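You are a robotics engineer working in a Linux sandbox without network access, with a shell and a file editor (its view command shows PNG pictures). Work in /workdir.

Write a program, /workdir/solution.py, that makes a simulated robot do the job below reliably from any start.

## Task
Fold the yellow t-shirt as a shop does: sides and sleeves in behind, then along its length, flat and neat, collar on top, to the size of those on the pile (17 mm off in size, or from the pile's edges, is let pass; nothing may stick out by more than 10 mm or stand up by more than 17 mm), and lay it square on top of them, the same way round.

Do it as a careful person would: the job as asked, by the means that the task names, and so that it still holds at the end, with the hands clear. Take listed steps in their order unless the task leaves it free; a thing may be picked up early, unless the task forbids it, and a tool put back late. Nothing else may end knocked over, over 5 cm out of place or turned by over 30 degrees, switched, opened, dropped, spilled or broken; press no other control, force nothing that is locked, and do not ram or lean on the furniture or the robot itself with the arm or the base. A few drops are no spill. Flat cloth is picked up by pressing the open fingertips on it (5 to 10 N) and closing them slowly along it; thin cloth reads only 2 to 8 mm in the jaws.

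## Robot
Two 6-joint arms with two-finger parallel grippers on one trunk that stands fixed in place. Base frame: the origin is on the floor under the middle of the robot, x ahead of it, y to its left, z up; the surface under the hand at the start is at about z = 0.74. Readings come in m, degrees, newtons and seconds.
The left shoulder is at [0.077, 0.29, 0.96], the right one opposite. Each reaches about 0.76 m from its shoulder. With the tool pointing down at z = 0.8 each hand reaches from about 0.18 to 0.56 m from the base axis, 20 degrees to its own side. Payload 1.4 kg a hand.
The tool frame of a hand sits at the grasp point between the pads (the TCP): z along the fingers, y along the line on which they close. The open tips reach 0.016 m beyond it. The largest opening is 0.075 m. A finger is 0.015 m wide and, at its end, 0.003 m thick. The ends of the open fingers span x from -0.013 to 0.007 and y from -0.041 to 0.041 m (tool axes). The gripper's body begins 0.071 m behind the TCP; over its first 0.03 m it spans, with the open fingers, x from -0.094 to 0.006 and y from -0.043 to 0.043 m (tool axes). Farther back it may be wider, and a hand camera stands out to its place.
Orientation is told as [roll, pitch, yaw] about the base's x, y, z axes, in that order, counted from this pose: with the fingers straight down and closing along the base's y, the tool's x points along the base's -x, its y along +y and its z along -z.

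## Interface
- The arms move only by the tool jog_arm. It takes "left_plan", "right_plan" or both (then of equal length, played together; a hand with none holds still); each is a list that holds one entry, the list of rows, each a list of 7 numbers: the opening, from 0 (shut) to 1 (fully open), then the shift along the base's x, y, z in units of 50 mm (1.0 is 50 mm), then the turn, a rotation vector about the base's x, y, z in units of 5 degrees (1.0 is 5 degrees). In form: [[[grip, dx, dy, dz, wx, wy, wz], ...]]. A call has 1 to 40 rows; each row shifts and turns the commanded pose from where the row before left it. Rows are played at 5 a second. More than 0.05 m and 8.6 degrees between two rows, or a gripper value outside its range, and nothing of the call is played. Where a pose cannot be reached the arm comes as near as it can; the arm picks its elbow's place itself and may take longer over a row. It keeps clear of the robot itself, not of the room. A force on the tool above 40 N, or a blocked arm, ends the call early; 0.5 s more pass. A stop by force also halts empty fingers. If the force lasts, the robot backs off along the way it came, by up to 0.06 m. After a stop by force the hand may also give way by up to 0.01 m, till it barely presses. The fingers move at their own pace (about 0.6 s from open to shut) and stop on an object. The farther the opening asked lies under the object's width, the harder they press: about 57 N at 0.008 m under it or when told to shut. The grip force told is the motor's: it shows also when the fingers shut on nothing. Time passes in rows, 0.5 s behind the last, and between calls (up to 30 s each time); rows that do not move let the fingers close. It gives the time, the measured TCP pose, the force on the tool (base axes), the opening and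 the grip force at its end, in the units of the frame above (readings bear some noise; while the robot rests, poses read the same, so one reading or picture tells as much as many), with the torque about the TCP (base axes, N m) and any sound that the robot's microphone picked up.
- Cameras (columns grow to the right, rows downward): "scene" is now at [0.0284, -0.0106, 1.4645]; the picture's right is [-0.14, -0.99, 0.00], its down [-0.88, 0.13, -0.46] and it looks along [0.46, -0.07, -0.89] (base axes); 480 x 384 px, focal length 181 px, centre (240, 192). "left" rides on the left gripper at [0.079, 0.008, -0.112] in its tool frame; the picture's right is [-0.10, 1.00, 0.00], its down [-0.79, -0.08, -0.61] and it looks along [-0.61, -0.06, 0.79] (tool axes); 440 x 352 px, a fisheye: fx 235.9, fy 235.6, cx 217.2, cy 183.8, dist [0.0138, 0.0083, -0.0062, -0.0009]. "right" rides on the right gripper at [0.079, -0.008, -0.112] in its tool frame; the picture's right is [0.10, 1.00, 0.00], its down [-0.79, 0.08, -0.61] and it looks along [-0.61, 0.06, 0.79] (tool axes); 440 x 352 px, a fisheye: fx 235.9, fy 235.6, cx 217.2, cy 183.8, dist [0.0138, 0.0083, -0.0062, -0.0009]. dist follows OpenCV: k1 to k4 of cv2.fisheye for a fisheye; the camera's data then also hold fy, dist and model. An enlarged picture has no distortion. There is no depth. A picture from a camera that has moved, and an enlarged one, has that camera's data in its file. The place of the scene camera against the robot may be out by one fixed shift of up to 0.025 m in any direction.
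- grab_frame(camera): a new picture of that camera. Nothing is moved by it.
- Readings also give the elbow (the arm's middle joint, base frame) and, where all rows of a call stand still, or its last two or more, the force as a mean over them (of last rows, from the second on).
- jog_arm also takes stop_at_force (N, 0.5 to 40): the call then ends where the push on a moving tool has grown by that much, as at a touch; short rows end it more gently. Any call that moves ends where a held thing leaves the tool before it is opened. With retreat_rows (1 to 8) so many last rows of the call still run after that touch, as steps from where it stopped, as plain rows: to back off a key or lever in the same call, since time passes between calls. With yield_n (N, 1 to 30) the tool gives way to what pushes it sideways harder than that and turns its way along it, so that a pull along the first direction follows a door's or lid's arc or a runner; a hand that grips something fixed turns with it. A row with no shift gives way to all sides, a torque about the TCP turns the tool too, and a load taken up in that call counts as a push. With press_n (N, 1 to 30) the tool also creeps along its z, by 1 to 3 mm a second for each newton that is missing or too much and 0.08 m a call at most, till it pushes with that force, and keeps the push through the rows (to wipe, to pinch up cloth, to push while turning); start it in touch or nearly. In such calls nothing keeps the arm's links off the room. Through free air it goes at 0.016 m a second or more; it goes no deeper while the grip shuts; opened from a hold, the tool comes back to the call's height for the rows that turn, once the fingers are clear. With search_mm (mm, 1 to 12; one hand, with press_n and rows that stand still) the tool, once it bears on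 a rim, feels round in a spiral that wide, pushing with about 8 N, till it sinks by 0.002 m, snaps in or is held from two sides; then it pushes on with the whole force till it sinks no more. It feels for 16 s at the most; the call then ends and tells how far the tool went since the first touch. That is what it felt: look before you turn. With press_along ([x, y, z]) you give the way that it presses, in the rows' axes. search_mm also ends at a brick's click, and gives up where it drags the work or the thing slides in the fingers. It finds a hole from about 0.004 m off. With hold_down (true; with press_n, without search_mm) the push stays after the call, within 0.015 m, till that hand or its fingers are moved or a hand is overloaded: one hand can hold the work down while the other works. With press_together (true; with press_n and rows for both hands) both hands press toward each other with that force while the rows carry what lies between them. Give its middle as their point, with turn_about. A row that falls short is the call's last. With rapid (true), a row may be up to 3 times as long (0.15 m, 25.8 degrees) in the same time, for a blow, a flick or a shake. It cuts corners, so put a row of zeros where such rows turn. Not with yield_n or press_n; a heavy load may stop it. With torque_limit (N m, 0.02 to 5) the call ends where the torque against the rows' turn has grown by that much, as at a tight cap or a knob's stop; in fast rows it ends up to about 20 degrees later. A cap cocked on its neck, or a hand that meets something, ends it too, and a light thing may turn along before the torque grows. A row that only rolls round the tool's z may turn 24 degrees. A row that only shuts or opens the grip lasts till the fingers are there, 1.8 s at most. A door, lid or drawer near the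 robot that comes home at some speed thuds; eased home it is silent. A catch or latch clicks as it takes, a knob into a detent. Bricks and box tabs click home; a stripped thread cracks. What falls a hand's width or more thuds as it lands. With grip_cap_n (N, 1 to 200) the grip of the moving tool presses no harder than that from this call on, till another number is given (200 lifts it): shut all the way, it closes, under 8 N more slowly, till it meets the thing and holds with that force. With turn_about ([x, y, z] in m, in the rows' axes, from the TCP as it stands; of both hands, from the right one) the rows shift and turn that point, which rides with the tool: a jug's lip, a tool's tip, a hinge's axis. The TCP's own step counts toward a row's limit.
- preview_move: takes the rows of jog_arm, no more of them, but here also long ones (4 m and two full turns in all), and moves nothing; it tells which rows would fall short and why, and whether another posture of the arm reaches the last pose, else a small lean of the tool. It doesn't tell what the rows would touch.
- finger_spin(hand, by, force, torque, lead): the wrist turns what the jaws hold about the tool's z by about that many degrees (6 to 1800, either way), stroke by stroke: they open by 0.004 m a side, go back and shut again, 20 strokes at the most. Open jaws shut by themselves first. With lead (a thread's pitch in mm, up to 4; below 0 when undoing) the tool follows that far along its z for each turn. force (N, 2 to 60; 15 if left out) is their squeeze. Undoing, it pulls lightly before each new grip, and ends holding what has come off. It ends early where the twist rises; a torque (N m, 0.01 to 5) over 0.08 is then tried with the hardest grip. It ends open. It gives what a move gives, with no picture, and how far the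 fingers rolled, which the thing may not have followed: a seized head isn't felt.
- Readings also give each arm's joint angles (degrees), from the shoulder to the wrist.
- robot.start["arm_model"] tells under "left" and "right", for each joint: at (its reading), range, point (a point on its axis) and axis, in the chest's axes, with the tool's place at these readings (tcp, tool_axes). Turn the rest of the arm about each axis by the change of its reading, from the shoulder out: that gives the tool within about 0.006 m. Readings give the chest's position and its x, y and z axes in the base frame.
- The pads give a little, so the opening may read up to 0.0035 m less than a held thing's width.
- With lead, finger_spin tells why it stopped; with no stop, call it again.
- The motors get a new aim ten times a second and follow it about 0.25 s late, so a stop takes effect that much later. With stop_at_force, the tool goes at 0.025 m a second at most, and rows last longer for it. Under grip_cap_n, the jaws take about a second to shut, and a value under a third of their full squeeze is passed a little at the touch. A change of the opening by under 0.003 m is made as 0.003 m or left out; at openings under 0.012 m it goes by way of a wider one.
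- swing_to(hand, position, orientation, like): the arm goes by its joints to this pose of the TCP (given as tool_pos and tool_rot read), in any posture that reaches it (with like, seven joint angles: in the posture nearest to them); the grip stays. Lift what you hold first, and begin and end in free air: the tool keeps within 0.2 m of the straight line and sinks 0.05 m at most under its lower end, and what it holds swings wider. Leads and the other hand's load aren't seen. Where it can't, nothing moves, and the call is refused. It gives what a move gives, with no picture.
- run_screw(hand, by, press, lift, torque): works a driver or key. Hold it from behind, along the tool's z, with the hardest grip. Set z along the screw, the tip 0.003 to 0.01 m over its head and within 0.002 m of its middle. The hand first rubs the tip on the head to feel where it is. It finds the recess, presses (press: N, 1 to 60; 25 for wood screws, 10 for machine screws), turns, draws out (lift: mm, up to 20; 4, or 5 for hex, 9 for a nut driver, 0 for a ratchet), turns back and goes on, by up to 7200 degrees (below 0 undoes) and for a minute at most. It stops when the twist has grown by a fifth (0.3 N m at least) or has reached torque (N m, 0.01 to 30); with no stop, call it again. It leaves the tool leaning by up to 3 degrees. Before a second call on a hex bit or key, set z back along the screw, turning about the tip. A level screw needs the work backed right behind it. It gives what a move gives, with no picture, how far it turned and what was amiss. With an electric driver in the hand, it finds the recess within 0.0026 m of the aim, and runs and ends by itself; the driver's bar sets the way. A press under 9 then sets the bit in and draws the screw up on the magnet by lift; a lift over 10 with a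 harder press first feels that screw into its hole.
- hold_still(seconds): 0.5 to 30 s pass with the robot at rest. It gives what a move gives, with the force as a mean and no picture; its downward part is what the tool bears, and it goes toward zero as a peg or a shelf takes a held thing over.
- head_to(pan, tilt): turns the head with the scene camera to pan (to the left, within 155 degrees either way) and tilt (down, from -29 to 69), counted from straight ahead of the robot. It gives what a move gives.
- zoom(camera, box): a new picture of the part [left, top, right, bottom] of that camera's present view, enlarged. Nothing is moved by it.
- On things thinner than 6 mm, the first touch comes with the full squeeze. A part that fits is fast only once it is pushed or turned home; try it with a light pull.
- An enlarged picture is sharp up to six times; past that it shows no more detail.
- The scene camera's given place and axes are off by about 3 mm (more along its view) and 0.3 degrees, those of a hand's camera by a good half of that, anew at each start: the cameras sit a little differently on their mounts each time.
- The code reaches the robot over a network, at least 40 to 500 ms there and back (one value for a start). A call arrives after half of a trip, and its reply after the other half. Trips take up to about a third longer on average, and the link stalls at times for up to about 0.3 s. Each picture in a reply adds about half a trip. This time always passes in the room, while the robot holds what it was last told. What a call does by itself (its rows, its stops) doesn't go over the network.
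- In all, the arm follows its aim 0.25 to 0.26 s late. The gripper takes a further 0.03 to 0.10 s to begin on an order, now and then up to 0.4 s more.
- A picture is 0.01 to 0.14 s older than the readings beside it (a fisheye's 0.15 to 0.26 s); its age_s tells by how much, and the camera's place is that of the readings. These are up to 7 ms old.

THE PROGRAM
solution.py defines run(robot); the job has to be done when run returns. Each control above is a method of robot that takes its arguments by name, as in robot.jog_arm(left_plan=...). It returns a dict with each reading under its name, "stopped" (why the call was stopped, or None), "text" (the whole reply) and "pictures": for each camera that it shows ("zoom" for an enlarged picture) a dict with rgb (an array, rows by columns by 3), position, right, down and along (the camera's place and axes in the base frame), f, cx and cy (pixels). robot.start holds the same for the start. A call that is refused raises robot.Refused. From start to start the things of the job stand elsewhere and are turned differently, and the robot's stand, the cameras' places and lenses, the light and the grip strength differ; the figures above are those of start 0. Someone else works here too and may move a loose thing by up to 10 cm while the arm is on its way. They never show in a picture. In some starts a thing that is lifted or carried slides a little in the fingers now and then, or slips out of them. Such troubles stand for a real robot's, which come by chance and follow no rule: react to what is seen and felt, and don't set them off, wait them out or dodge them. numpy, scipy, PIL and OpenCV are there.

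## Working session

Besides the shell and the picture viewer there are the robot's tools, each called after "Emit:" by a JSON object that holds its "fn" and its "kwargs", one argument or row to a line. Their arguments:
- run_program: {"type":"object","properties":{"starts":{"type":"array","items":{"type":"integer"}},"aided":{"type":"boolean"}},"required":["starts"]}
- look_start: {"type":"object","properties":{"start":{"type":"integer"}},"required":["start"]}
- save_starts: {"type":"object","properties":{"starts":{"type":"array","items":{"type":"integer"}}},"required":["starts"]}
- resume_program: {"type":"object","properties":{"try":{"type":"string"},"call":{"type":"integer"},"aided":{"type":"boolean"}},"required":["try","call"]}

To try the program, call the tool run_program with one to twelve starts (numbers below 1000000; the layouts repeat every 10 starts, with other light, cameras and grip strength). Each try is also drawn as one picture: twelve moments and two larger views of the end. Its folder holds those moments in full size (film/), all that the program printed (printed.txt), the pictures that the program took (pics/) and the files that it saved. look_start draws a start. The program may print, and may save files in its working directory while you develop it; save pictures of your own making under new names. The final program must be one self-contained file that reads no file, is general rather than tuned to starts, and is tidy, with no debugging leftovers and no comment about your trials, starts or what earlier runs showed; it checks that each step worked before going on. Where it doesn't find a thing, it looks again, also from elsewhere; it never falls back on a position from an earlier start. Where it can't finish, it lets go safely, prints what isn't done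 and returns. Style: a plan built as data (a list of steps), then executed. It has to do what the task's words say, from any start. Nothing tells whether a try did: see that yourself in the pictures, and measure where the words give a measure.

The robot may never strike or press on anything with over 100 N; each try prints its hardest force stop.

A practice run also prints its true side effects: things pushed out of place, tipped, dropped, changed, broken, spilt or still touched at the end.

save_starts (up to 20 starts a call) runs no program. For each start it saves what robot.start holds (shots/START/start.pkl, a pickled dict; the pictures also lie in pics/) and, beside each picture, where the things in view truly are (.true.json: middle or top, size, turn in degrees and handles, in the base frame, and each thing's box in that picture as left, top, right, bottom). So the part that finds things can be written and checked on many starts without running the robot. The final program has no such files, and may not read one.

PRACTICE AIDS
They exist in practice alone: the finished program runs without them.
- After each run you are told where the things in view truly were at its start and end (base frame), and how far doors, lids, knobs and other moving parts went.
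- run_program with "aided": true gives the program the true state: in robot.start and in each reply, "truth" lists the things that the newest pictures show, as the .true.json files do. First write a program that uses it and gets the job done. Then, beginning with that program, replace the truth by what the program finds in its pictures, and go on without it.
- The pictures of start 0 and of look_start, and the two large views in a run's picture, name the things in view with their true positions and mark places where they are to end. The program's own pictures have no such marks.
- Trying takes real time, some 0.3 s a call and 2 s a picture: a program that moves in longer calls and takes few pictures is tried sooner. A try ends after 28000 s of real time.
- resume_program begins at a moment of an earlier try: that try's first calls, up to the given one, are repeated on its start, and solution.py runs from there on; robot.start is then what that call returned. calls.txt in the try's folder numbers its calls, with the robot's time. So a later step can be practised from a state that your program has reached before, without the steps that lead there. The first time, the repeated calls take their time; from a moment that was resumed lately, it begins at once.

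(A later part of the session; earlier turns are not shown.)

```bash
cd /workdir; cat dev/parts/c_see.py; cat dev/creep.py; cat dev/devrun.py
```

```text
# ---------------------------------------------------------------------------------------------
# Pictures

def yellow(r, g, b):
    """Above zero where a pixel shows the yellow shirt; it pales in bright light."""
    return np.minimum((0.34 + 0.0015 * np.maximum(g, 75)) * g - b, np.minimum(r - 0.92 * g, g - 0.45 * r)) - 2


def deep_yellow(r, g, b):
    """Like yellow, but strict enough to leave out the wooden board under the pile."""
    return np.minimum(yellow(r, g, b + 0.08 * g), g - 45)


def green(r, g, b):
    """Above zero where a pixel shows the top shirt of the pile."""
    return np.minimum(0.8 * g - r, 0.8 * g - b) - 2


def pixels_of(picture, points):
    """Where points appear in a picture without distortion."""
    rays = points - picture["position"]
    depth = rays @ picture["along"]
    return np.stack([picture["cx"] + picture["f"] * (rays @ picture["right"]) / depth,
                     picture["cy"] + picture["f"] * (rays @ picture["down"]) / depth], axis=-1)


def rays_of(picture, pixels):
    """Directions in which a fisheye camera sees pixels."""
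    plane = (pixels + 0.5 - [picture["cx"], picture["cy"]]) / [picture["f"], picture["fy"]]
    radius = angle = norm(plane, axis=1) + 1e-9
    for _ in range(5):
        angle = radius / np.polyval([*picture["dist"][::-1], 1], angle ** 2)
    local = np.column_stack([plane * (np.sin(angle) / radius)[:, None], np.cos(angle)])
    return local @ np.array([picture["right"], picture["down"], picture["along"]])


def mask_of(rgb, colour):
    score = colour(*cv2.split(cv2.GaussianBlur(rgb.astype(np.float32), (0, 0), 0.7)))
    return cv2.medianBlur((score > 0).astype(np.uint8), 5)


def largest_patches(mask, count=1):
    """The largest connected patches of a mask, with their holes filled."""
    contours, _ = cv2.findContours(mask, cv2.RETR_EXTERNAL, cv2.CHAIN_APPROX_NONE)
    patches = np.zeros_like(mask)
    for contour in sorted(contours, key=cv2.contourArea)[-count:]:
        cv2.drawContours(patches, [contour], 0, 1, cv2.FILLED)
    return patches


def border_of(patch):
    """The points (column, row) between the pixels of a patch and those beside it."""
    across = np.argwhere(patch[:, 1:] != patch[:, :-1])[:, ::-1] + [0.5, 0]
    down = np.argwhere(patch[1:] != patch[:-1])[:, ::-1] + [0, 0.5]
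    return np.vstack([across, down])


class Outline:
    """The largest patch of a colour in a scene picture, seen from above on a level plane."""

    def __init__(self, picture, colour, low, high, level, cell):
        self.low, self.level, self.cell, self.colour = np.array(low), level, cell, colour
        x, y = np.meshgrid(np.arange(low[0], high[0], cell), np.arange(low[1], high[1], cell))
        pixels = (pixels_of(picture, np.dstack([x, y, np.full_like(x, level)])) - 0.5).astype(np.float32)
        self.rgb = cv2.remap(picture["rgb"], pixels, None, cv2.INTER_LINEAR)
        self.mask = mask_of(self.rgb, colour)
        self.patch = largest_patches(self.mask)
        self.area = self.patch.sum() * cell ** 2
        self.points = self.low + cell * border_of(self.patch)
        inside, outside = (cv2.distanceTransform(m, cv2.DIST_L2, cv2.DIST_MASK_PRECISE)
                           for m in (self.patch, 1 - self.patch))
        self.field = cell * (outside - inside + self.patch - 0.5)

    def distance(self, points):
        """How far points lie outside the patch."""
        return map_coordinates(self.field, ((points - self.low) / self.cell).T[::-1], order=1, mode="nearest")

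    def area_beyond(self, other):
        """How much of the colour, in any patch, lies well outside another outline."""
        spots = self.low + self.cell * np.argwhere(self.mask)[:, ::-1]
        return np.sum(other.distance(spots) > 0.006) * self.cell ** 2

    def inset(self, point, heading, depth):
        """A point moved along a heading so that the edge lies that deep ahead of it."""
        ways = np.arange(-0.02, depth + 0.03, 0.0005)
        beyond = np.flatnonzero(self.distance(point + ways[:, None] * unit(heading)) > 0)
        return point + (ways[beyond[0]] - depth) * unit(heading) if len(beyond) else point


# ---------------------------------------------------------------------------------------------
# The shirts

HALF_PATTERN = np.array([(0, 0.1665), (0.264, 0.167), (0.2485, 0.205), (0.338, 0.26), (0.346, 0.255),
                         (0.409, 0.141), (0.441, 0.064), (0.452, 0.053), (0.439, 0.033), (0.4345, 0.0)])
PATTERN = np.vstack([HALF_PATTERN, HALF_PATTERN[-2::-1] * [1, -1]])
BODY_HALF, SHOULDER, COLLAR = 0.1665, 0.43, 0.452
MIDDLE = COLLAR / 2


def outside_polygon(polygon, points):
    """How far points lie outside a polygon."""
    edges = np.roll(polygon, -1, axis=0) - polygon
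    rays = points[:, None] - polygon
    along = np.clip((rays * edges).sum(2) / (edges * edges).sum(1), 0, 1)
    distance = norm(rays - along[..., None] * edges, axis=2).min(1)
    spans = (rays[..., 1] < 0) != (rays[..., 1] < edges[:, 1])
    before = (rays[..., 1] * edges[:, 0] - rays[..., 0] * edges[:, 1]) * edges[:, 1] > 0
    return np.where((spans & before).sum(1) % 2, -distance, distance)


def best_fit(misses, guess):
    """The values near a guess that make most misses small; large misses count less and less."""
    for scale in np.geomspace(0.02, 0.002, 12):
        miss = misses(guess)
        slope = np.array([misses(guess + step) - miss for step in 1e-4 * np.eye(len(guess))]) / 1e-4
        trusted = slope / (1 + (miss / scale) ** 2)
        guess = guess - np.linalg.solve(trusted @ slope.T + 0.2 * np.eye(len(guess)), trusted @ miss)
    return guess


@dataclass
class Shirt:
    """Where a shirt lies, and where its creases are.

    The creases "left" and "right" hold their distance from the middle line at the hem and at the
    shoulder; the crease "end" holds its u at the left and at the right. The hem lies at the u by
    which the cloth has crept together.
    """
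    centre: np.ndarray
    heading: float
    creases: dict = field(default_factory=dict)
    outline: Outline = None
    hem: float = 0.0

    def at(self, u, v):
        return self.centre + (u - MIDDLE) * unit(self.heading) + v * unit(self.heading + 90)

    def local(self, points):
        return (points - self.centre) @ axes(self.heading).T + [MIDDLE, 0]

    def half_width(self, side, u):
        hem, shoulder = self.creases.get(side, (BODY_HALF, BODY_HALF))
        return hem + (shoulder - hem) * u / SHOULDER

    def end(self, v):
        left, right = self.creases.get("end", (self.hem, self.hem))
        return (left + right) / 2 + (left - right) * v / 0.19

    def across(self, u):
        """The v of the middle between the two side creases."""
        return (self.half_width("left", u) - self.half_width("right", u)) / 2 if len(self.creases) > 1 else 0.0

    @property
    def axis(self):
        """The heading of the line midway between the sides."""
        return self.heading + heading_of([SHOULDER, self.across(SHOULDER) - self.across(0)])

    @property
    def length(self):
        return COLLAR - self.end(0)

    @property
    def width(self):
        return sum(self.half_width(side, COLLAR - self.length / 2) for side in HANDS)

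    @property
    def middle(self):
        u = COLLAR - self.length / 2
        return self.at(u, self.across(u))

    def distance(self, points):
        """How far points lie outside the shirt as it should look with these creases."""
        local = self.local(points)
        u, v = local.T
        distances = [outside_polygon(PATTERN, local), self.end(v) - u]
        distances += [sign * v - self.half_width(side, u) for side, sign in HANDS.items() if side in self.creases]
        return np.max(distances, axis=0)

    def samples(self):
        """Points of the shirt, one for each square centimetre."""
        grid = self.centre + np.mgrid[-0.36:0.36:0.01, -0.36:0.36:0.01].reshape(2, -1).T
        return grid[self.distance(grid) < 0]

    def misfit(self):
        """How far the outline that was seen lies from the one that these creases give, on average."""
        return np.abs(self.distance(self.outline.points)).mean()

    def placed(self, outline, span):
        """This shirt, laid roughly on an outline and turned by up to span degrees."""
        u, v = self.local(self.samples()).mean(0)
        weight = outline.low + outline.cell * np.argwhere(outline.patch).mean(0)[::-1]
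        points = outline.points[::max(1, len(outline.points) // 100)]
        shirts = [replace(self, heading=self.heading + twist) for twist in range(-span, span + 1, 5)]
        shirts = [replace(shirt, centre=shirt.centre + weight - shirt.at(u, v)) for shirt in shirts]
        return min(shirts, key=lambda shirt: np.abs(shirt.distance(points)).mean())

    def fitted(self, outline, camera=None):
        """This shirt, moved onto an outline. With the camera's place, also how much higher that truly is."""
        points = outline.points[::max(1, len(outline.points) // 300)]

        def shirt(x):
            creases = dict(zip(self.creases, x[5:].reshape(-1, 2)))
            return Shirt(x[:2], 100 * x[2], creases, outline, x[4] if creases else 0.0)

        def misses(x):
            seen = points if camera is None else points + (points - camera[:2]) * x[3] / (camera[2] - outline.level)
            return np.r_[shirt(x).distance(seen), 0.2 * (x - guess)[4:]]

        guess = np.r_[self.centre, self.heading / 100, 0, self.hem, np.ravel(list(self.creases.values()))]
        best = best_fit(misses, guess)
        return shirt(best), best[3]

    def followed(self, outline, heading):
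        """This shirt, moved as a whole onto the half of an outline that lies towards a heading."""
        points = outline.points[(outline.points - self.middle) @ unit(heading) > 0.025]
        if len(points) < 200:
            raise Trouble("too little of the shirt is to be seen")

        def shirt(x):
            return replace(self, centre=x[:2], heading=100 * x[2], outline=outline)

        return shirt(best_fit(lambda x: shirt(x).distance(points[::5]), np.r_[self.centre, self.heading / 100]))


import sys;sys.path.insert(0,'/workdir/dev')
from after import *
R=[];ims=[]
for d in sorted(sum((glob.glob(a) for a in sys.argv[1:]),[])):
    t=open(d+'/log.txt').read()
    g=lambda l,k:np.array(eval(re.search(k+r'=(\[\[.*?\]\]|\[.*?\])',l)[1]),float)
    T=re.findall(r'TRUE (.*)',t);true=g(T[-2],'blue')[0]-g(T[0],'blue')[0]
    r=analyse(d);pile=r['pile'];pic=r['pics']['drift']
    now=Outline(pic,green,pile.middle-.2,pile.middle+.2,PILE_TOP,.001)
    out=[]
    for w in(0,.02,-.02):
        spot=pile.middle-(pile.length/2-.01)*unit(pile.axis)+w*unit(pile.axis+90)
        out.append((pile.outline.inset(spot,pile.axis+180,.01)-now.inset(spot,pile.axis+180,.01))@unit(pile.axis)*1e3)
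    R.append([true,*out,now.area*1e4]);print(d[5:8],d[-4:],np.round(R[-1],1).tolist())
    im,f=ortho(pic,pile.middle,pile.axis,PILE_TOP,a=(-.16,-.02),b=(-.11,.11),s=1.0,lab=f'{d[-4:]} {true:.0f} {out[0]:.0f}')
    for q in now.points[::6]: cv2.circle(im,f(q),1,(255,0,255),-1)
    ims.append(im)
R=np.array(R);print((R[:,1:4]-R[:,:1]).mean(0).round(1).tolist(),(R[:,1:4]-R[:,:1]).std(0).round(1).tolist());sheet(ims,6)
import os,re,time,pickle,shutil,copy,traceback,numpy as np,cv2
import core
from core import *
np.set_printoptions(precision=1,suppress=True,linewidth=200)
LOG=None
def log(*a):
    global LOG
    if LOG is None: LOG=open('log.txt','w')
    print(*a,file=LOG,flush=True)
def number(): return int(re.search(r'start(\d+)',os.getcwd()).group(1))
def mm(x): return np.round(np.array(x,float)*1000,1)
class Proxy:
    def __init__(s,r,n=0): s.r=r;s.start=r.start;s.Refused=r.Refused;s.n=n;s.tag='';s.t0=time.time();s.job=None;s.truth=None;s.k=0;s.T={}
    def __getattr__(s,name):
        def call(**k):
            import sys
            s.n+=1;r=getattr(s.r,name)(**k)
            for t in r.get('truth') or []:
                s.T[t['name'].split()[-2]]=t
                if 'yellow' in t['name']: s.truth=t
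            if name=='jog_arm':
                f=sys._getframe(2).f_code.co_name
                if f in('carry','rub','move'): f=sys._getframe(3).f_code.co_name
                for h in HANDS:
                    if h+'_plan' in k and (f!='park' or r['stopped']):
                        a=s.job.body.arms[h]
                        log(f"  {s.n:3d} {f[:10]:10s} t={r['time_s']:.0f} w={time.time()-s.t0:.0f} {h[0]} p={np.round(np.array(a.pose[:3])*1000).astype(int)} o={np.round(a.pose[3:6]).astype(int)} err={mm(a.tip(r)-a.pose[:3])} F={np.array(r[h+'_ft_force'])} op={r[h+'_opening']*1000:.1f} gf={r[h+'_grasp_force']:.0f}"+(f" STOP={r['stopped']}" if r['stopped'] else ''))
                ex=[l for l in r['text'].split('\n') if l and not re.match(r'(stops so|time_s|left_|right_|chest|head|left joints|right joints)',l)]
                if ex: log('     ',ex)
            for c,p in (r.get('pictures') or {}).items():
                if c=='zoom' and s.tag.startswith('s11') and s.truth: log(f'  {s.n:3d} TRUE',onpile(s.T))
                if c!='scene':
                    nm=f'{s.tag}_{s.n:03d}_{c}'
                    cv2.imwrite(nm+'.png',p['rgb'][...,::-1])
                    if c=='zoom': p={**p,'position':np.add(p['position'],[0,0,s.job.body.camera_rise])}
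                    pickle.dump((p,r.get('truth'),{k:v for k,v in s.job.body.readings.items() if k not in('pictures','text')}),open(nm+'.pkl','wb'))
            return r
        return call
def describe(s):
    d=s.distance(s.outline.points)
    return f"m={mm(s.middle)} h={s.heading:.1f} ax={s.axis:.1f} "+' '.join(f'{k}={mm(v)}' for k,v in s.creases.items())+f" W={s.width*1000:.0f} L={s.length*1000:.0f} res={np.abs(d).mean()*1000:.1f} out={d.max()*1000:.1f} in={d.min()*1000:.1f}"
def instrument(job,px):
    for name in('look_at_shirt','look_at_pile','top_of_pile')[:2]:
        def f(*a,old=getattr(job,name),name=name,**k):
            s=old(*a,**k);log(f'  {px.n:3d} {name[8:]}',describe(s),*(['top',px.truth['top_z']] if px.truth else []));return s
        setattr(job,name,f)
    def drift(old=job.drift):
        d=old();log(f'  {px.n:3d} drift {d*1000:.1f}');return d
    job.drift=drift
    def follow(h,old=job.follow_shirt):
        a=job.shirt;s=old(h);log(f'  {px.n:3d} follow',mm(s.middle-a.middle),f'{s.heading-a.heading:.1f}','hands',*[mm(s.local(job.body.tip(h)[:2])) for h in HANDS]);return s
    job.follow_shirt=follow
    def hover(*a,old=job.body.hover,**k):
        t=px.tag;px.tag=t+'h'
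        try: return old(*a,**k)
        finally: px.tag=t
    job.body.hover=hover
    def fp(b,g,t,old=core.first_push):
        w,k=old(b,g,t);log(f'  {px.n:3d} plan way={w*1000:.0f} bend={k:.1f} from',b*[1e3,1e3,1],'to',pushed(b,w,k)*[1e3,1e3,1],'goal',g*[1e3,1e3,1]);return w,k
    core.first_push=fp
    cal=job.body.calibration
    def sight(arm,*a,old=cal.sight,**k):
        b=arm.tip(a[0]);old(arm,*a,**k);log(f'  {px.n:3d} sight',arm.name[0],mm(arm.tip(a[0])-b))
    cal.sight=sight
def save(job,px,i):
    b=job.body
    st=dict(job={k:v for k,v in job.__dict__.items() if k!='body' and not callable(v)},body={k:v for k,v in b.__dict__.items() if k not in('robot','calibration','readings','move') and not callable(v)},
            cal={k:v for k,v in b.calibration.__dict__.items() if not callable(v)},n=px.n)
    pickle.dump(st,open(f'state_{i}.pkl','wb'));log(f'== state {i} saved at call {px.n}')
def begin(robot,state=None):
    shutil.copy('/workdir/dev/core.py','core_used.py')
    px=Proxy(robot);job=Job(px);px.job=job
    if state:
        st=pickle.load(open(state,'rb'))
        job.__dict__.update(st['job']);job.body.__dict__.update(st['body']);job.body.calibration.__dict__.update(st['cal']);px.n=st['n']
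    instrument(job,px)
    return job,px
def steps(job,px,first,last,go_on=False):
    core.print=lambda *a:(log('PRINT',*a),print(*a))
    for i,st in list(enumerate(core.PLAN))[first:last]:
        px.tag=f's{i}';log('##',i,st.what)
        try: fault=carry_out(job,st._replace(fault=lenient(st) if go_on else st.fault))
        except Trouble as e: fault=f'(raised) {e}'
        if fault:
            log('FAULT',fault);print('FAULT',i,fault)
            try: px.zoom(camera='scene',box=[120,80,400,304])
            except Exception: pass
            return False
        save(job,px,i)
        if px.truth and i in(5,7,8,11,12,13): log('TRUTH',i,skew(px.truth),onpile(px.T) if i>10 else cuffs(job,px) if i==7 else '')
    return True
def lenient(st):
    def f(job,**k):
        try: return st.fault(job,**k)
        except Impasse as e: log('IGNORED',e)
    return f
def closeups(job,px,names=('let_go',)):
    for name in names:
        def f(*a,old=getattr(job,name),name=name,**k):
            t=px.tag;px.tag=t+name[0]
            for h in HANDS: px.grab_frame(camera=h)
            px.zoom(camera='scene',box=[130,90,390,298])
            px.tag=t;return old(*a,**k)
        setattr(job,name,f)
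def ticket():
    import fcntl
    with open('/workdir/dev/ticket','a+') as f:
        fcntl.flock(f,fcntl.LOCK_EX);f.seek(0);n=f.read().split().count(str(number()));f.write(f'{number()}\n')
    return n
def filmed(job,px,fn,cuts,box=[150,70,410,278],hands=HANDS):
    body=job.body;old=body.move
    def move(w,*a,**k):
        import sys
        n=len(list(w.values())[0])
        if fn not in(sys._getframe(1).f_code.co_name,sys._getframe(2).f_code.co_name) or n<=max(cuts): return old(w,*a,**k)
        for i,j in zip([0]+cuts,cuts+[n]):
            old({h:p[i:j] for h,p in w.items()},*a,**k)
            t=px.tag;px.tag=t+'f'
            for h in hands: px.grab_frame(camera=h)
            px.zoom(camera='scene',box=box);px.tag=t
    body.move=move

def skew(t):
    c=np.array(t['own_corners'])[:,:2];n=np.array(t['neck'][:2]);C=np.array(t['corners'])[:,:2]
    hem=c[:2].mean(0);d=c[1]-c[0];w=np.linalg.norm(d);d/=w
    return f"hemspread={w*1000:.0f} neck-hem lateral={(n-hem)@d*1000:.0f} along={(n-hem)@np.array([-d[1],d[0]])*1000:.0f} sides={np.round(np.linalg.norm(C-np.roll(C,1,0),axis=1)*1000)} top={t['top_z']}"

def onpile(T):
    g=T['green'];h=g['yaw']+90;A=np.array([unit(h),unit(h+90)]);c=np.array(g['centre'][:2])
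    f=lambda p:np.round((np.array(p)[...,:2]-c)@A.T*1000).astype(int).tolist()
    y=T['yellow']
    return f"green={np.round(c*1000)} h={h:.0f} blue={f(T['blue']['centre'])} yellow={f(y['centre'])} box={f(y['corners'])} hem={f(y['own_corners'][:2])} neck={f(y['neck'])} top={y['top_z']}"

def cuffs(job,px):
    t=px.truth;s=job.shirt;C=np.array(t['corners'])[:,:2];c=C.mean(0);h=np.array(t['own_corners'])[:2,:2]
    A=np.array([unit(s.axis),unit(s.axis+90)])
    return f"cuffs={mm((np.array(t['own_corners'])[2:,:2]-c)@A.T).tolist()} neck={mm((np.array(t['neck'][:2])-c)@A.T)} hem={mm((h.mean(0)-c)@A.T)} top={t['top_z']}"
```

```bash
cd /workdir; sed -n 128,255p dev/parts/f_job.py; cat dev/parts/e_body.py
```

```text
        elif self.seat is None:
            self.shirt, self.seat = top, axes(self.pile.axis) @ (top.middle - self.pile.middle)
        else:
            self.pile = replace(top, centre=top.centre - self.seat @ axes(top.axis))
        return self.pile

    def drift(self):
        """How far the trailing end of the packet that the hands are pulling lies left of the pile's middle line."""
        pile = self.pile
        reach = np.vstack([pile.samples(), pile.samples() + 0.08 * unit(pile.axis)])
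        _, outline = self.body.close_up(deep_yellow, LAID_TOP, reach)
        if outline.area < 0.015:
            return 0.0
        along, across = axes(pile.axis) @ (outline.points - pile.middle).T
        return np.percentile(across[np.abs(along.max() - along - 0.068) < 0.033], [5, 95]).mean()

    # Handling cloth

    def rub(self, paths):
        """Lead shut hands along paths with their tips pressed lightly on the shirt."""
        outline = self.shirt.outline
        self.body.hover({hand: path[0] for hand, path in paths.items()}, outline, 0.025 + 3 * (outline.level - TABLE))
        waypoints = {}
        for hand, path in paths.items():
            first, last = path[0].but(push=0), path[-1].but(push=0)
            waypoints[hand] = [*(first.moved(up=up) for up in (0.016, 0.007, 0)), *path, path[-1],
                               *(last.moved(up=up) for up in (0, 0.02, 0.06))]
        self.body.move(waypoints)

    def pinch(self, grips, z):
        """Pinch up the cloth; a hand that misses tries again. Returns the poses in which the hands hold it."""
        body = self.body
        body.hover({hand: grip.pose(grip.gap, z) for hand, grip in grips.items()}, self.shirt.outline,
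                   0.03 + 0.002 * max(grip.pitch for grip in grips.values()))
        empty = grips
        for _ in range(3):
            waypoints = {}
            for hand, grip in empty.items():
                opened, shut = grip.pose(grip.gap, z), grip.pose(0, z)
                touching = opened.but(push=0)
                waypoints[hand] = [*(touching.moved(up=up) for up in (0.03, 0.018, 0.011, 0.006, 0.002)),
                                   *between(touching, opened, 3), *between(opened, shut, 6), shut, shut]
            body.move(waypoints)
            empty = {hand: grip.firmer() for hand, grip in empty.items() if not body.holds(hand)}
            if not empty:
                return {hand: Pose(*body.tip(hand)[:2], z + 0.002, *body.pose(hand)[3:6]) for hand in grips}
            body.move({hand: [pose.but(push=0).moved(up=0.025) for pose in (body.pose(hand), grip.pose(grip.gap, z))]
                       for hand, grip in empty.items()})
        raise Trouble(f"the {' and '.join(empty)} hand caught no cloth")

    def carry(self, paths):
        """Carry pinched cloth along paths. If that goes wrong, take back what is still held."""
        body = self.body
        try:
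            body.move(paths)
            if not all(map(body.holds, paths)):
                raise Trouble("the cloth slipped from a hand")
        except Trouble:
            if any(map(body.holds, paths)):
                distances = sum(norm(np.array(path)[:, :3] - body.tip(hand), axis=1) for hand, path in paths.items())
                back = {hand: path[distances.argmin()::-1] for hand, path in paths.items()}
                body.move({hand: path if body.holds(hand) else [pose.moved(up=0.03) for pose in path]
                           for hand, path in back.items()})
            raise

    def let_go(self, away, gap=0.018):
        """Open the jaws and draw the fingers out along the cloth, each hand towards its heading."""
        waypoints = {}
        for hand, heading in away.items():
            pose = self.body.pose(hand).but(gap=gap)
            waypoints[hand] = [pose.moved(out * unit(heading), up).but(roll=part * pose.roll)
                               for out, up, part in WAY_OUT]
        self.body.move(waypoints)

    def clear_hands(self):
        """Open the jaws where they are and take the hands out of the way."""
        poses = {hand: self.body.pose(hand).moved((0.004, 0), 0.002) for hand in HANDS}
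        with suppress(Trouble):
            self.body.move({hand: [pose.but(gap=max(pose.gap, 0.018), push=0)] * 3 for hand, pose in poses.items()})
        self.body.park()

    def recover(self):
        """After a trouble, clear the hands and see how things lie now."""
        self.clear_hands()
        if self.shirt and self.pile:
            self.look_at_pile()
            if not self.laid:
                self.look_at_shirt()

    # Goals

    def berth(self, goal):
        """The shirt's middle and heading at a goal (x, y, heading), or with no goal in line behind the pile."""
        if goal:
            return self.body.place(*goal[:2]), goal[2]
        return self.pile.middle + 0.297 * unit(self.pile.axis), self.pile.axis

    def station(self, goal):
        """The pile's (x, y, heading) at a goal, or with no goal where it first stood."""
        return np.r_[self.body.place(*goal[:2]), goal[2]] if goal else self.home

    def crease(self):
        """How far from the middle line a side's crease belongs, at the hem and at the shoulder."""
        return (self.pile.width + np.array(WIDTH_ALLOWANCE)) / 2

    # Steps

    def find_things(self):
        """Find the flat shirt, whose pattern also gives the camera's true height, and the pile."""
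        picture, outline = self.body.survey(yellow, TABLE + 0.003)
        self.shirt, rise = Shirt(np.zeros(2), 0.0).placed(outline, 180).fitted(outline, picture["position"])
        self.body.camera_rise += rise
        self.look_at_shirt()
        self.look_at_pile()

    def slide(self, holds, goal=None, via=None, stretch=0.0):
        """Slide and turn the shirt under shut hands. A hold is (u, v, first yaw, last yaw, pitch)."""
        start = self.shirt
        middle, heading = self.berth(goal)
        twist = heading - start.axis
        lag, share = 7 * np.clip(twist / 30, -1, 1), min(1, abs(twist) / 60)
        stops = [np.r_[start.middle, 0], np.r_[middle, twist + lag], np.r_[middle, twist]]
        if via and share == 1:
            stops.insert(1, np.r_[self.body.place(*via), 0.45 * twist])
        states = stops[:1]
        for a, b in zip(stops, stops[1:]):
            states += list(np.linspace(a, b, 2 + int(max(norm((b - a)[:2]) / 0.025, abs(b - a)[2] / 6.5)))[1:])
        level = TABLE + (0.012 if "end" in start.creases else 0.003)
# ---------------------------------------------------------------------------------------------
# The robot

class Body:
    """The robot's moves and looks."""
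    VIEWS = (0, 58), (-20, 58), (20, 58), (0, 45)
    TABLE_TOP = (0.12, -0.68), (0.95, 0.62)

    def __init__(self, robot):
        self.robot, self.readings = robot, robot.start
        self.arms = {name: Arm(name, robot.start) for name in HANDS}
        self.calibration = Calibration(self.arms)
        self.camera_rise = 0.0
        self.view = self.wide = None    # where the head was last turned, and the whole picture from there
        self.astray = False             # whether a move has ended early, so that the commanded poses are in doubt

    def pose(self, hand):
        return self.arms[hand].pose

    def tip(self, hand):
        return self.arms[hand].tip(self.readings)

    def holds(self, hand):
        """Whether there is cloth in a hand's shut jaws."""
        if self.readings[hand + "_grasp_force"] < 8:
            self.readings = self.robot.hold_still(seconds=0.5)
        return self.readings[hand + "_opening"] > 0.0008

    def place(self, x, y):
        """A place given from the robot's origin."""
        return self.calibration.origin + [x, y]

    def rows(self, waypoints):
        """The jog rows that lead the hands through their waypoints together; each leg takes one row or more."""
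        paths = {hand: [] for hand in waypoints}
        for leg in zip(*waypoints.values()):
            ends = dict(zip(waypoints, leg))
            starts = {hand: path[-1] if path else self.pose(hand) for hand, path in paths.items()}
            changes = [np.subtract(ends[hand], starts[hand]) for hand in ends]
            count = 1 + int(max(max(norm(c[:3]) / 0.045, norm(c[3:6]) / 7.5) for c in changes))
            for hand, path in paths.items():
                path += between(starts[hand], ends[hand], count)
        plans = {hand: [] for hand in waypoints}
        for poses in zip(*paths.values()):
            rows = {hand: self.arms[hand].row(pose) for hand, pose in zip(paths, poses)}
            parts = 1 + int(max(max(norm(row[1:4]) / 0.98, norm(row[4:]) / 1.7) for row in rows.values()))
            for hand, row in rows.items():
                plans[hand] += [[float(row[0]), *map(float, row[1:] / parts)]] * parts
        return plans

    def move(self, waypoints):
        try:
            plans = self.rows(waypoints)
            for first in range(0, max(map(len, plans.values())), 40):
                self.readings = self.robot.jog_arm(
                    **{hand + "_plan": [plan[first:first + 40]] for hand, plan in plans.items()})
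                if self.readings["stopped"] or "out of reach" in self.readings["text"]:
                    raise Trouble(f"a move ended early ({self.readings['stopped'] or 'out of reach'})")
        except (Trouble, self.robot.Refused) as trouble:
            self.readings, self.astray = self.robot.hold_still(seconds=0.5), True
            for arm in self.arms.values():
                arm.restart(self.readings)
            raise Trouble(trouble) from None

    def park(self):
        """Take both hands up and out to the sides, where they hide nothing."""
        waypoints = {}
        for hand, sign in HANDS.items():
            now, rest = self.pose(hand), Pose(0.24, 0.53 * sign, 0.92)
            if norm(now.xy - rest.xy) > 0.01:
                raised = now.but(x=max(now.x, self.place(0.28, 0)[0]), z=max(now.z, 0.86), push=0)
                waypoints[hand] = [raised, raised.but(z=max(now.z, 0.88), roll=0), rest]
        if waypoints:
            self.move(waypoints)
        if self.astray:
            for hand, arm in self.arms.items():
                with suppress(self.robot.Refused):
                    self.readings = self.robot.swing_to(
                        hand=hand, position=arm.told[0].tolist(), like=list(self.readings[hand + "_joint angles"]),
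                        orientation=Rotation.from_matrix(arm.told[1]).as_euler("xyz", degrees=True).tolist())
            self.astray = False

    def hover(self, poses, outline, height):
        """Bring the hands to rest over their poses, and see that the thing with this outline is still in place."""
        self.move({hand: [pose.but(z=0.88, push=0), *[pose.but(push=0).moved(up=height)] * 3]
                   for hand, pose in poses.items()})
        _, now = self.close_up(green if outline.colour is green else deep_yellow, outline.level, outline.points)
        if now.area_beyond(outline) > 4e-4:
            raise Trouble("something has been moved")
        if outline.colour is yellow:
            for hand in poses:
                picture = self.robot.grab_frame(camera=hand)["pictures"][hand]
                self.calibration.sight(self.arms[hand], self.readings, picture, outline)

    def scene(self, reply, name):
        picture = reply["pictures"][name]
        return {**picture, "position": np.add(picture["position"], [0, 0, self.camera_rise])}

    def close_up(self, colour, level, points):
        """An enlarged scene picture round some points, and the outline of a colour in it."""
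        low, high = points.min(0), points.max(0)
        corners = [[x, y, level] for x in (low[0], high[0]) for y in (low[1], high[1])]
        pixels = pixels_of(self.wide, np.array(corners))
        box = np.r_[pixels.min(0) - 12, pixels.max(0) + 12].clip(0, [480, 384] * 2)
        picture = self.scene(self.robot.zoom(camera="scene", box=box.tolist()), "zoom")
        return picture, Outline(picture, colour, low - 0.07, high + 0.07, level, 0.001)

    def survey(self, colour, level):
        """A close-up of the largest patch of a colour on the table, with the hands out of the way."""
        self.park()
        for view in self.VIEWS:
            if view != self.view:
                self.robot.head_to(pan=view[0], tilt=view[1])
                self.view = view
            self.wide = self.scene(self.robot.grab_frame(camera="scene"), "scene")
            rough = Outline(self.wide, colour, *self.TABLE_TOP, level, 0.004)
            if rough.area > 0.015:
                return self.close_up(colour, level, rough.points)
        raise Trouble(f"nothing {colour.__name__.replace('_', ' ')} is to be seen on the table")
```

```bash
cd /workdir; cat dev/after.py; cat dev/dry.py; cat dev/along.py; cat dev/parts/d_cal.py; ls runs | tail -60 | tr '\n' ' '
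```

```text
# analysis of runs from their pics/ folder alone
import re,glob,json,pickle,numpy as np,sys,os
sys.path.insert(0,'/workdir/dev')
from core import *
np.set_printoptions(precision=0,suppress=True,linewidth=220)
def load(f,rise=0):
    p={k:np.array(v) if isinstance(v,list) else v for k,v in json.load(open(f[:-4]+'.json')).items()};p['rgb']=cv2.imread(f)[...,::-1].copy();p['position']=p['position']+[0,0,rise];p['file']=f;return p
def packet(O,h):
    return Shirt(np.zeros(2),h,{"left":(.09,.09),"right":(.09,.09),"end":(MIDDLE,MIDDLE)}).placed(O,30).fitted(O)[0]
def pics(d):
    Z=sorted(f for f in glob.glob(d+'/pics/*_zoom.png'));n=lambda f:int(os.path.basename(f)[:3])
    p=load(Z[0]);O=Outline(p,yellow,(.1,-.5),(.95,.6),TABLE+.003,.001)
    _,rise=Shirt(np.zeros(2),0.).placed(O,180).fitted(O,p['position'])
    sv=[os.path.exists(d+f'/pics/{n(f)-1:03d}_scene.png') for f in Z]
    P=[load(f,rise) for f in Z]
    isg=[i for i in range(len(Z)) if sv[i] and mask_of(P[i]['rgb'][::3,::3],green).mean()>.25]
    k=isg[-1];j=next(i for i in range(k+2,len(Z)) if sv[i])
    return dict(P=P,pile=P[k],shirt=P[k+1],hover=P[k+2],drift=P[j-1],laid=P[j],last=P[-1],sv=sv,k=k)
def analyse(d):
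    f=d+'/after.pkl'
    if os.path.exists(f): return pickle.load(open(f,'rb'))
    S=pics(d);c=np.array([.39,-.056])
    pile=packet(Outline(S['pile'],green,c-.22,c+.22,PILE_TOP,.001),10)
    c2=np.array([.685,0]);shirt=packet(Outline(S['shirt'],yellow,c2-.2,c2+.2,TABLE+.018,.001),10)
    laid=packet(Outline(S['laid'],deep_yellow,c-.22,c+.22,PILE_TOP+.028,.001),10)
    r=dict(pile=pile,shirt=shirt,laid=laid,pics={k:S[k] for k in('pile','shirt','hover','drift','laid','last')})
    pickle.dump(r,open(f,'wb'));return r
def ortho(p,c,h,level,a=(-.15,.15),b=(-.135,.135),s=1.3,lab=''):
    U,V=np.meshgrid(np.arange(a[1],a[0],-.001/s),np.arange(b[1],b[0],-.001/s),indexing='ij')
    xy=c+U[...,None]*unit(h)+V[...,None]*unit(h+90)
    px=(pixels_of(p,np.dstack([xy,np.full(U.shape,level)]))-.5).astype('f4')
    im=cv2.remap(p['rgb'],px,None,cv2.INTER_CUBIC)[...,::-1].copy()
    cv2.putText(im,lab,(4,16),0,.55,(0,0,0),3);cv2.putText(im,lab,(4,16),0,.55,(255,255,255),1)
    return im,lambda q:tuple(np.round(((np.array([b[1],a[1]])-(axes(h)@(q-c))[::-1])*1000*s)).astype(int))
def sheet(ims,cols):
    h=max(i.shape[0] for i in ims);w=max(i.shape[1] for i in ims);M=np.zeros((-(-len(ims)//cols)*h,cols*w,3),np.uint8)
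    for k,im in enumerate(ims): M[k//cols*h:k//cols*h+im.shape[0],k%cols*w:k%cols*w+im.shape[1]]=im
    cv2.imwrite('/workdir/dev/m.png',M)
def ext(O,c,h):
    a,b=axes(h)@(O.points-c).T;return np.r_[a.min(),a.max(),b.min(),b.max()]*1e3
if __name__=='__main__':
    from multiprocessing import Pool
    D=sorted(sum((glob.glob(a) for a in sys.argv[2:]),[]));A=Pool(6).map(analyse,D);R=[];ims=[]
    for d,r in zip(D,A):
        p,s,y=r['pile'],r['shirt'],r['laid'];o=ext(y.outline,y.middle,y.axis);o0=ext(s.outline,s.middle,s.axis)
        row=np.r_[ext(y.outline,p.middle,p.axis)-ext(p.outline,p.middle,p.axis),o[1]-o[0],o[3]-o[2],axes(p.axis)@(y.middle-p.middle)*1e3,y.axis-p.axis,o0[1]-o0[0],o0[3]-o0[2],s.length*1e3,axes(p.axis)@(s.middle-p.middle)*1e3,s.axis-p.axis];R.append(row)
        print(d[5:8],d[-4:],'edges n/f/r/l',row[:4],'LW',row[4:6],'seat',row[6:9],'before LW',row[9:12],'at',row[12:])
        w=sys.argv[1]
        if w=='shirt': im,_=ortho(r['pics'][w],s.middle,s.axis,TABLE+.025,lab=d[-4:])
        else:
            im,f=ortho(r['pics'][w],p.middle,p.axis,PILE_TOP+.03,lab=d[-4:],**(dict(a=(-.15,.2)) if w=='drift' else {}))
            for q in p.outline.points[::14]: cv2.circle(im,f(q),1,(255,0,255),-1)
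        ims.append(im)
    R=np.array(R);np.set_printoptions(precision=1);print(R.mean(0),R.std(0),sep='\n');sheet(ims,4)
# dry run: fake robot, reports reach / clearance margins of every move
import sys;sys.path.insert(0,'/workdir/dev')
import build,core,pickle
from core import *
def box(x,y,z,n=4): return np.array([[a,b,c] for a in np.linspace(*x,n) for b in np.linspace(*y,n) for c in np.linspace(*z,n)])
HANDPTS=np.vstack([box((.05,.098),(-.035,.035),(.068,.09),5),box((-.006,.094),(-.043,.043),(.087,.12),5),box((-.1,-.065),(-.022,.022),(.108,.148),3),box((.014,.074),(-.03,.03),(.12,.2),3),box((-.007,.013),(-.01,.01),(.0,.08),2)])
def body_points(arm,q):
    tip,R,_=arm.forward(q);P=HANDPTS@R.T+tip
    a=turn('z',q[0]);b=a@turn('y',q[1]);c=b@turn('y',q[2]);d=c@turn('y',q[3])
    p2=arm.shoulder+.02*a[:,0]+UPPER_ARM*b[:,2];p3=p2+c@FOREARM;p4=p3-WRIST*d[:,2]
    L=np.vstack([np.linspace(arm.shoulder,p2,6),np.linspace(p2,p3,7),np.linspace(p3,p4,3)])
    return P,L
def margins(arms,qs,pile=None):
    from scipy.spatial.distance import cdist
    B={h:body_points(arms[h],qs[h]) for h in qs};m={}
    for h,(P,L) in B.items():
        q=np.degrees(qs[h])
        m[h[0]+'plate']=min(np.maximum(P[:,0]-.17,P[:,2]-.85).min(),np.maximum(L[-1,0]-.21,L[-1,2]-.89))*1000
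        if pile is not None:
            l=np.abs((P[:-8,:2]-pile.middle)@np.array([unit(pile.axis),unit(pile.axis+90)]).T)-[.125,.105]
            m[h[0]+'pile']=np.maximum(l.max(1),P[:-8,2]-PT[0]).min()*1000
        m[h[0]+'table']=(P[:-8,2].min()-.74)*1000
        m[h[0]+'J6']=118-abs(q[5]);m[h[0]+'J5']=90-abs(q[4]);m[h[0]+'J4']=min(178+q[3],5-q[3])
    (P,L),(Q,M)=B['left'],B['right']
    m['hands']=min(cdist(P,Q).min(),cdist(P,M).min()-.04,cdist(L,Q).min()-.04,cdist(L,M).min()-.115)*1000
    return m
PT=[.791];DR=[0.0]
class FakeOutline:
    level=.746;colour=yellow;points=None;area=1;mask=np.ones(1)
    def area_beyond(s,o): return 0
    def inset(s,p,*a): return p
class Fake:
    class Refused(Exception): pass
    def __init__(s,start): s.start=start;s.t=0
    def jog_arm(s,**k):
        n=len([v for kk,v in k.items() if 'plan' in kk][0][0]);s.t+=n*.2+.7
        A=s.job.body.arms;r={'stopped':None,'text':''}
        for h,a in A.items():
            tip,R,_=a.forward(a.q);r[h+'_tool_pos']=tip+R@TIP_TO_TCP;r[h+'_tool_rot']=Rotation.from_matrix(R).as_euler('xyz',degrees=True);r[h+'_opening']=.003;r[h+'_grasp_force']=50
        return r
    def head_to(s,**k): pass
    def grab_frame(s,camera): return {'pictures':{camera:None}}
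def make(start):
    st=pickle.load(open(f'/workdir/shots/{start}/start.pkl','rb'))
    import json,glob
    T={t['name']:t for t in json.load(open(glob.glob(f'/workdir/shots/{start+10*(start==4)}/pics/*scene*.true.json')[0]))['things']}
    f=Fake(st);job=Job(f);f.job=job
    y=T['yellow t-shirt'];C=np.array(y['own_corners'])[:,:2];o=(C[0]+C[1])/2;u=np.array(y['neck'][:2])-o;u/=np.linalg.norm(u)
    job.shirt=Shirt(o+u*MIDDLE,heading_of(u))
    g=T['folded green t-shirt'];h=g['yaw']+90
    job.pile=Shirt(np.array(g['centre'][:2])-unit(h)*(COLLAR-.1145-MIDDLE),h,{'left':(.0945,.0945),'right':(.0945,.0945),'end':(.223,.223)})
    job.body.calibration.sight=lambda *a:True
    job.shirt.outline=FakeOutline()
    def look(*a):
        job.body.park();job.shirt=job.hoped or job.shirt;job.hoped=None;return job.shirt
    job.look_at_shirt=look
    job.body.close_up=lambda *a:(None,job.shirt.outline);Shirt.followed=lambda s,*a:s
    job.body.tip=lambda h:np.array(job.body.pose(h)[:3])
    def lookp():
        p=job.body.pose('right');l=sys._getframe(1).f_locals
        if 'fingers' in l:
            m=pushed(l['board'],l['way'],l['bend'])[:2];job.pushes.append((l['board'].copy(),l['way'],l['bend']));job.pile=replace(job.pile,centre=job.pile.centre+m-job.pile.middle)
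            if job.verbose: print('   pile',m.round(3),round(job.pile.axis),'lever',round(lever_for(l['bend']),3))
        if job.laid and job.seat is None: job.seat=np.zeros(2);job.shirt=job.pile
        job.body.park();return job.pile
    job.look_at_pile=lookp;job.pushes=[];job.drift=lambda:DR[0]
    job.pile.outline=FakeOutline()
    def after(st):
        if st.action is Job.fold_length:
            job.shirt.centre=job.at-[.402-MIDDLE,0];print('   fold end',job.at.round(3)) if job.verbose else 0
        if st.action is Job.push_pile:
            pass
        if st.action is Job.lay_on_pile: PT[0]=.826
        if st.action is Job.smooth: PT[0]=.791
    def let_go(a,old=job.let_go,**k):
        job.at=np.mean([job.body.pose(h).xy for h in HANDS],0);old(a,**k)
    job.let_go=let_go
    job.fake_after=after
    rec={h:[] for h in HANDS}
    for h,a in job.body.arms.items():
        def row(p,a=a,h=h,old=a.row):
            r=old(p);rec[h].append((a.q.copy(),np.degrees(Rotation.from_matrix(a.forward(a.q)[1]@p.attitude.T).magnitude())));return r
        a.row=row
    old=job.body.move;job.worst={}
    def move(w,*a,**k):
        for h in rec: rec[h].clear()
        old(w,*a,**k);A=job.body.arms;M={}
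        for i in range(max(map(len,rec.values()))):
            m=margins(A,{h:rec[h][i][0] if rec[h] else A[h].q for h in rec},None if sys._getframe(1).f_code.co_name=='push_pile' and i>7 else job.pile)
            for h in rec: m[h[0]+'lean']=-rec[h][i][1] if rec[h] else 0
            for kk,v in m.items():
                if v<M.get(kk,(1e9,))[0]: M[kk]=(v,i)
        for kk,v in M.items(): job.worst[kk]=min(job.worst.get(kk,1e9),v[0])
        if job.verbose: print(f'     {sys._getframe(1).f_code.co_name:12s} n={i+1:3d}',' '.join(f'{kk}={v[0]:.0f}@{v[1]}' for kk,v in M.items() if v[0]<(-.5 if 'lean' in kk else 12 if 'J' in kk else 35)))
    job.body.move=move
    return job,f
if __name__=='__main__':
    for a in sys.argv[2:]: exec(a)
    starts=eval(sys.argv[1]);W={}
    for start in starts:
        job,f=make(start);job.verbose=len(starts)==1
        job.body.park()
        for i,st in enumerate(PLAN[1:]):
            if job.verbose: print(st.what,f'{f.t:.0f}')
            job.worst={}
            if st.action is Job.smooth: job.shirt.outline.points=np.array([job.shirt.at(u,v) for u,v in[(0,.12),(.4,.12),(0,-.12),(.38,-.12)]])
            st.action(job,**st.settings)
            if st.action is Job.push_pile:
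                for _ in range(5):
                    if st.fault(job,**st.settings): st.action(job,**st.settings)
                gap=min(job.shirt.distance(np.array([pushed(b,w*t,k)[:2]+a*unit(pushed(b,w*t,k)[2])+c*unit(pushed(b,w*t,k)[2]+90) for t in np.linspace(0,1,20) for a in(-.125,.135) for c in (-.105,0,.115)])).min() for b,w,k in job.pushes)
                print(start,'pushes',[(float(round(w,2)),float(round(k,1))) for _,w,k in job.pushes],'end',(np.r_[job.pile.middle*1e3,job.pile.axis]-job.station(st.settings.get('goal'))*[1e3,1e3,1]).round(),'gap',round(gap*1e3),st.fault(job,**st.settings));job.pushes=[]
            if hasattr(job,'fake_after'): job.fake_after(st)
            for k,v in job.worst.items():
                if v<W.setdefault(st.what,{}).get(k,(1e9,))[0]: W[st.what][k]=(v,start)
    for w,M in W.items(): print(w,':',' '.join(f'{kk}={v[0]:.0f}#{v[1]}' for kk,v in M.items() if v[0]<(-.5 if 'lean' in kk else 12 if 'J' in kk else 35)))
    print('time',f.t)
import sys,re,glob,numpy as np
np.set_printoptions(precision=1,suppress=True,linewidth=200)
R=[]
for d in sorted(sum((glob.glob(a) for a in sys.argv[1:]),[])):
    t=open(d+'/log.txt').read()
    if 'TRUTH 12' not in t: continue
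    g=lambda l,k:np.array(eval(re.search(k+r'=(\[\[.*?\]\]|\[.*?\])',l)[1]),float)
    T=re.findall(r'TRUE (.*)',t);l=re.findall(r'TRUTH 12 (.*)',t)[0]
    b0=g(T[0],'blue')[0];b=g(l,'blue')[0];bm=g(T[-2],'blue')[0];box=g(l,'box');near=np.sort(box[:,0])[:2].mean()-3;far=g(l,r' neck')[0]+13
    c=(near+far)/2;F=re.findall(r'lay_on_pil.*err=\[(.*?)\].*op=(\S+)',t)
    row=[b0,bm-b0,b-b0,near+111,far-111,c,c-b/2,c-b,c-(b-b0),far-near,float(re.search(r'top=(\S+)',l)[1])*1e3-791];R.append(row)
    print(d[5:8],d[-4:],np.array(row),[f[1] for f in F[:2]],[round(float(f[0].split()[2])) for f in F[:2]])
R=np.array(R);print('blue0 slid@drift slid near far c-green c-mid c-blue c-green0 L top');print(R.mean(0),R.std(0),sep='\n');print(np.corrcoef(R[:,2],R[:,8])[0,1])
# ---------------------------------------------------------------------------------------------
# Hand and eye

class Calibration:
    """A running estimate of where the scene camera sees the robot's origin, and of the arms' joint errors.

    All places are kept as the scene camera sees them. Each sighting lays what a hand camera sees
    of a shirt's edge onto that edge as the scene camera saw it.
    """
    CAMERA_SPREAD = 0.013
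    JOINT_SPREAD = np.radians([0.6, 0.6, 0.8, 2.0, 2.0, 2.0])
    POSE_SPREAD = np.r_[[0.0025] * 3, np.radians([0.7] * 3)]
    JOINTS = {"left": slice(2, 8), "right": slice(8, 14)}

    def __init__(self, arms):
        self.arms = arms
        self.state = np.zeros(14)
        self.spread = np.diag(np.r_[[self.CAMERA_SPREAD] * 2, self.JOINT_SPREAD, self.JOINT_SPREAD] ** 2)

    @property
    def origin(self):
        return self.state[:2]

    @staticmethod
    def edge_rays(picture, colour, tip, attitude):
        """Rays to the edges of a colour that border on neither the fingers nor the picture's rim."""
        pixels = border_of(largest_patches(mask_of(picture["rgb"], colour), 3))
        rays = rays_of(picture, pixels)
        light = picture["rgb"].max(2)
        dark = (cv2.GaussianBlur(light, (0, 0), 1) < 0.3 * np.percentile(light, 80)).astype(np.uint8)
        by_dark = cv2.dilate(dark, np.ones((7, 7), np.uint8))[tuple(pixels.astype(int).T[::-1])] > 0
        by_fingers = rays @ np.cross(tip - 0.01 * attitude[:, 2] - picture["position"], attitude[:, 1]) > 0
        by_rim = rays @ picture["along"] < 0.5
        return rays[~(by_dark & (by_fingers | by_rim))]

    def sight(self, arm, readings, picture, outline):
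        """Refine the estimate by a hand camera's picture, provided that this fits the outline."""
        tip, attitude = arm.read(readings)
        model = np.zeros((6, 14))
        model[:2, :2] = np.eye(2)
        model[:, self.JOINTS[arm.name]] = arm.forward(arm.inverse(tip, attitude)[0])[2]
        expected = model @ self.state
        doubt = model @ self.spread @ model.T + np.diag(self.POSE_SPREAD ** 2)
        weight = np.linalg.inv(doubt)

        def landings(error, rays):
            spin = Rotation.from_rotvec(error[3:]).as_matrix()
            eye, rays = tip + error[:3] + spin @ (picture["position"] - tip), rays @ spin.T
            way = (outline.level - eye[2]) / np.minimum(rays[:, 2], -0.05)
            return eye[:2] + rays[:, :2] * way[:, None], way

        rays = self.edge_rays(picture, outline.colour, tip, attitude)
        points, way = landings(expected, rays)
        near = np.flatnonzero((way < 0.33) & (np.abs(outline.distance(points)) < 0.05))
        if len(near) < 60:
            return
        near = near[::max(1, len(near) // 250)]
        rays, blur = rays[near], 0.0007 + 0.04 * way[near] ** 2
        rounding = np.clip(outline.level - TABLE, 0, 0.012)
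        run = rays[:, :2] / np.minimum(rays[:, 2:], -0.3)

        def misses(error):
            """A slanting ray grazes a rounded edge, and so lands farther out."""
            points = landings(error, rays)[0]
            slant = (outline.distance(points + 0.004 * run) - outline.distance(points - 0.004 * run)) / 0.008
            return (outline.distance(points) - rounding * (np.hypot(1, slant) - 1)) / blur

        error = expected
        for scale in np.geomspace(15, 1.5, 14):
            miss = misses(error)
            slope = np.array([misses(error + step) - misses(error - step) for step in 5e-4 * np.eye(6)]).T / 1e-3
            trust = min(1, 25 / len(miss)) * (1.5 / scale) / (1 + (miss / scale) ** 2)
            sharpness = weight + slope.T @ (slope * trust[:, None])
            error = error - np.linalg.solve(sharpness, slope.T @ (trust * miss) + weight @ (error - expected))
        if np.mean(np.abs(misses(error)) < 2.5) < 0.45 or (error - expected) @ weight @ (error - expected) > 40:
            return
        gain = self.spread @ model.T @ weight
        self.state = self.state + gain @ (error - expected)
        self.spread = self.spread - gain @ (doubt - np.linalg.inv(sharpness)) @ gain.T
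        arm.leftover = error - model @ self.state
        for name, each in self.arms.items():
            each.origin, each.joint_error = self.origin, self.state[self.JOINTS[name]]


048_start1167 048_start1168 048_start1169 048_start1171 048_start1178 049_start1141 050_start1141 051_start1141 052_start1141 053_start1146 054_start1146 055_start1180 055_start1181 055_start1182 055_start1183 055_start1184 055_start1185 055_start1186 055_start1187 055_start1188 055_start1189 055_start1191 055_start1196 056_start1200 056_start1201 056_start1202 056_start1203 056_start1204 056_start1205 056_start1206 056_start1207 056_start1208 056_start1209 056_start1211 056_start1219 057_start1220 057_start1221 057_start1222 057_start1223 057_start1224 057_start1225 057_start1226 057_start1227 057_start1228 057_start1229 057_start1231 057_start1236 058_start1228 059_start1240 059_start1241 059_start1242 059_start1243 059_start1244 059_start1245 059_start1246 059_start1247 059_start1248 059_start1249 059_start1252 059_start1258 
```

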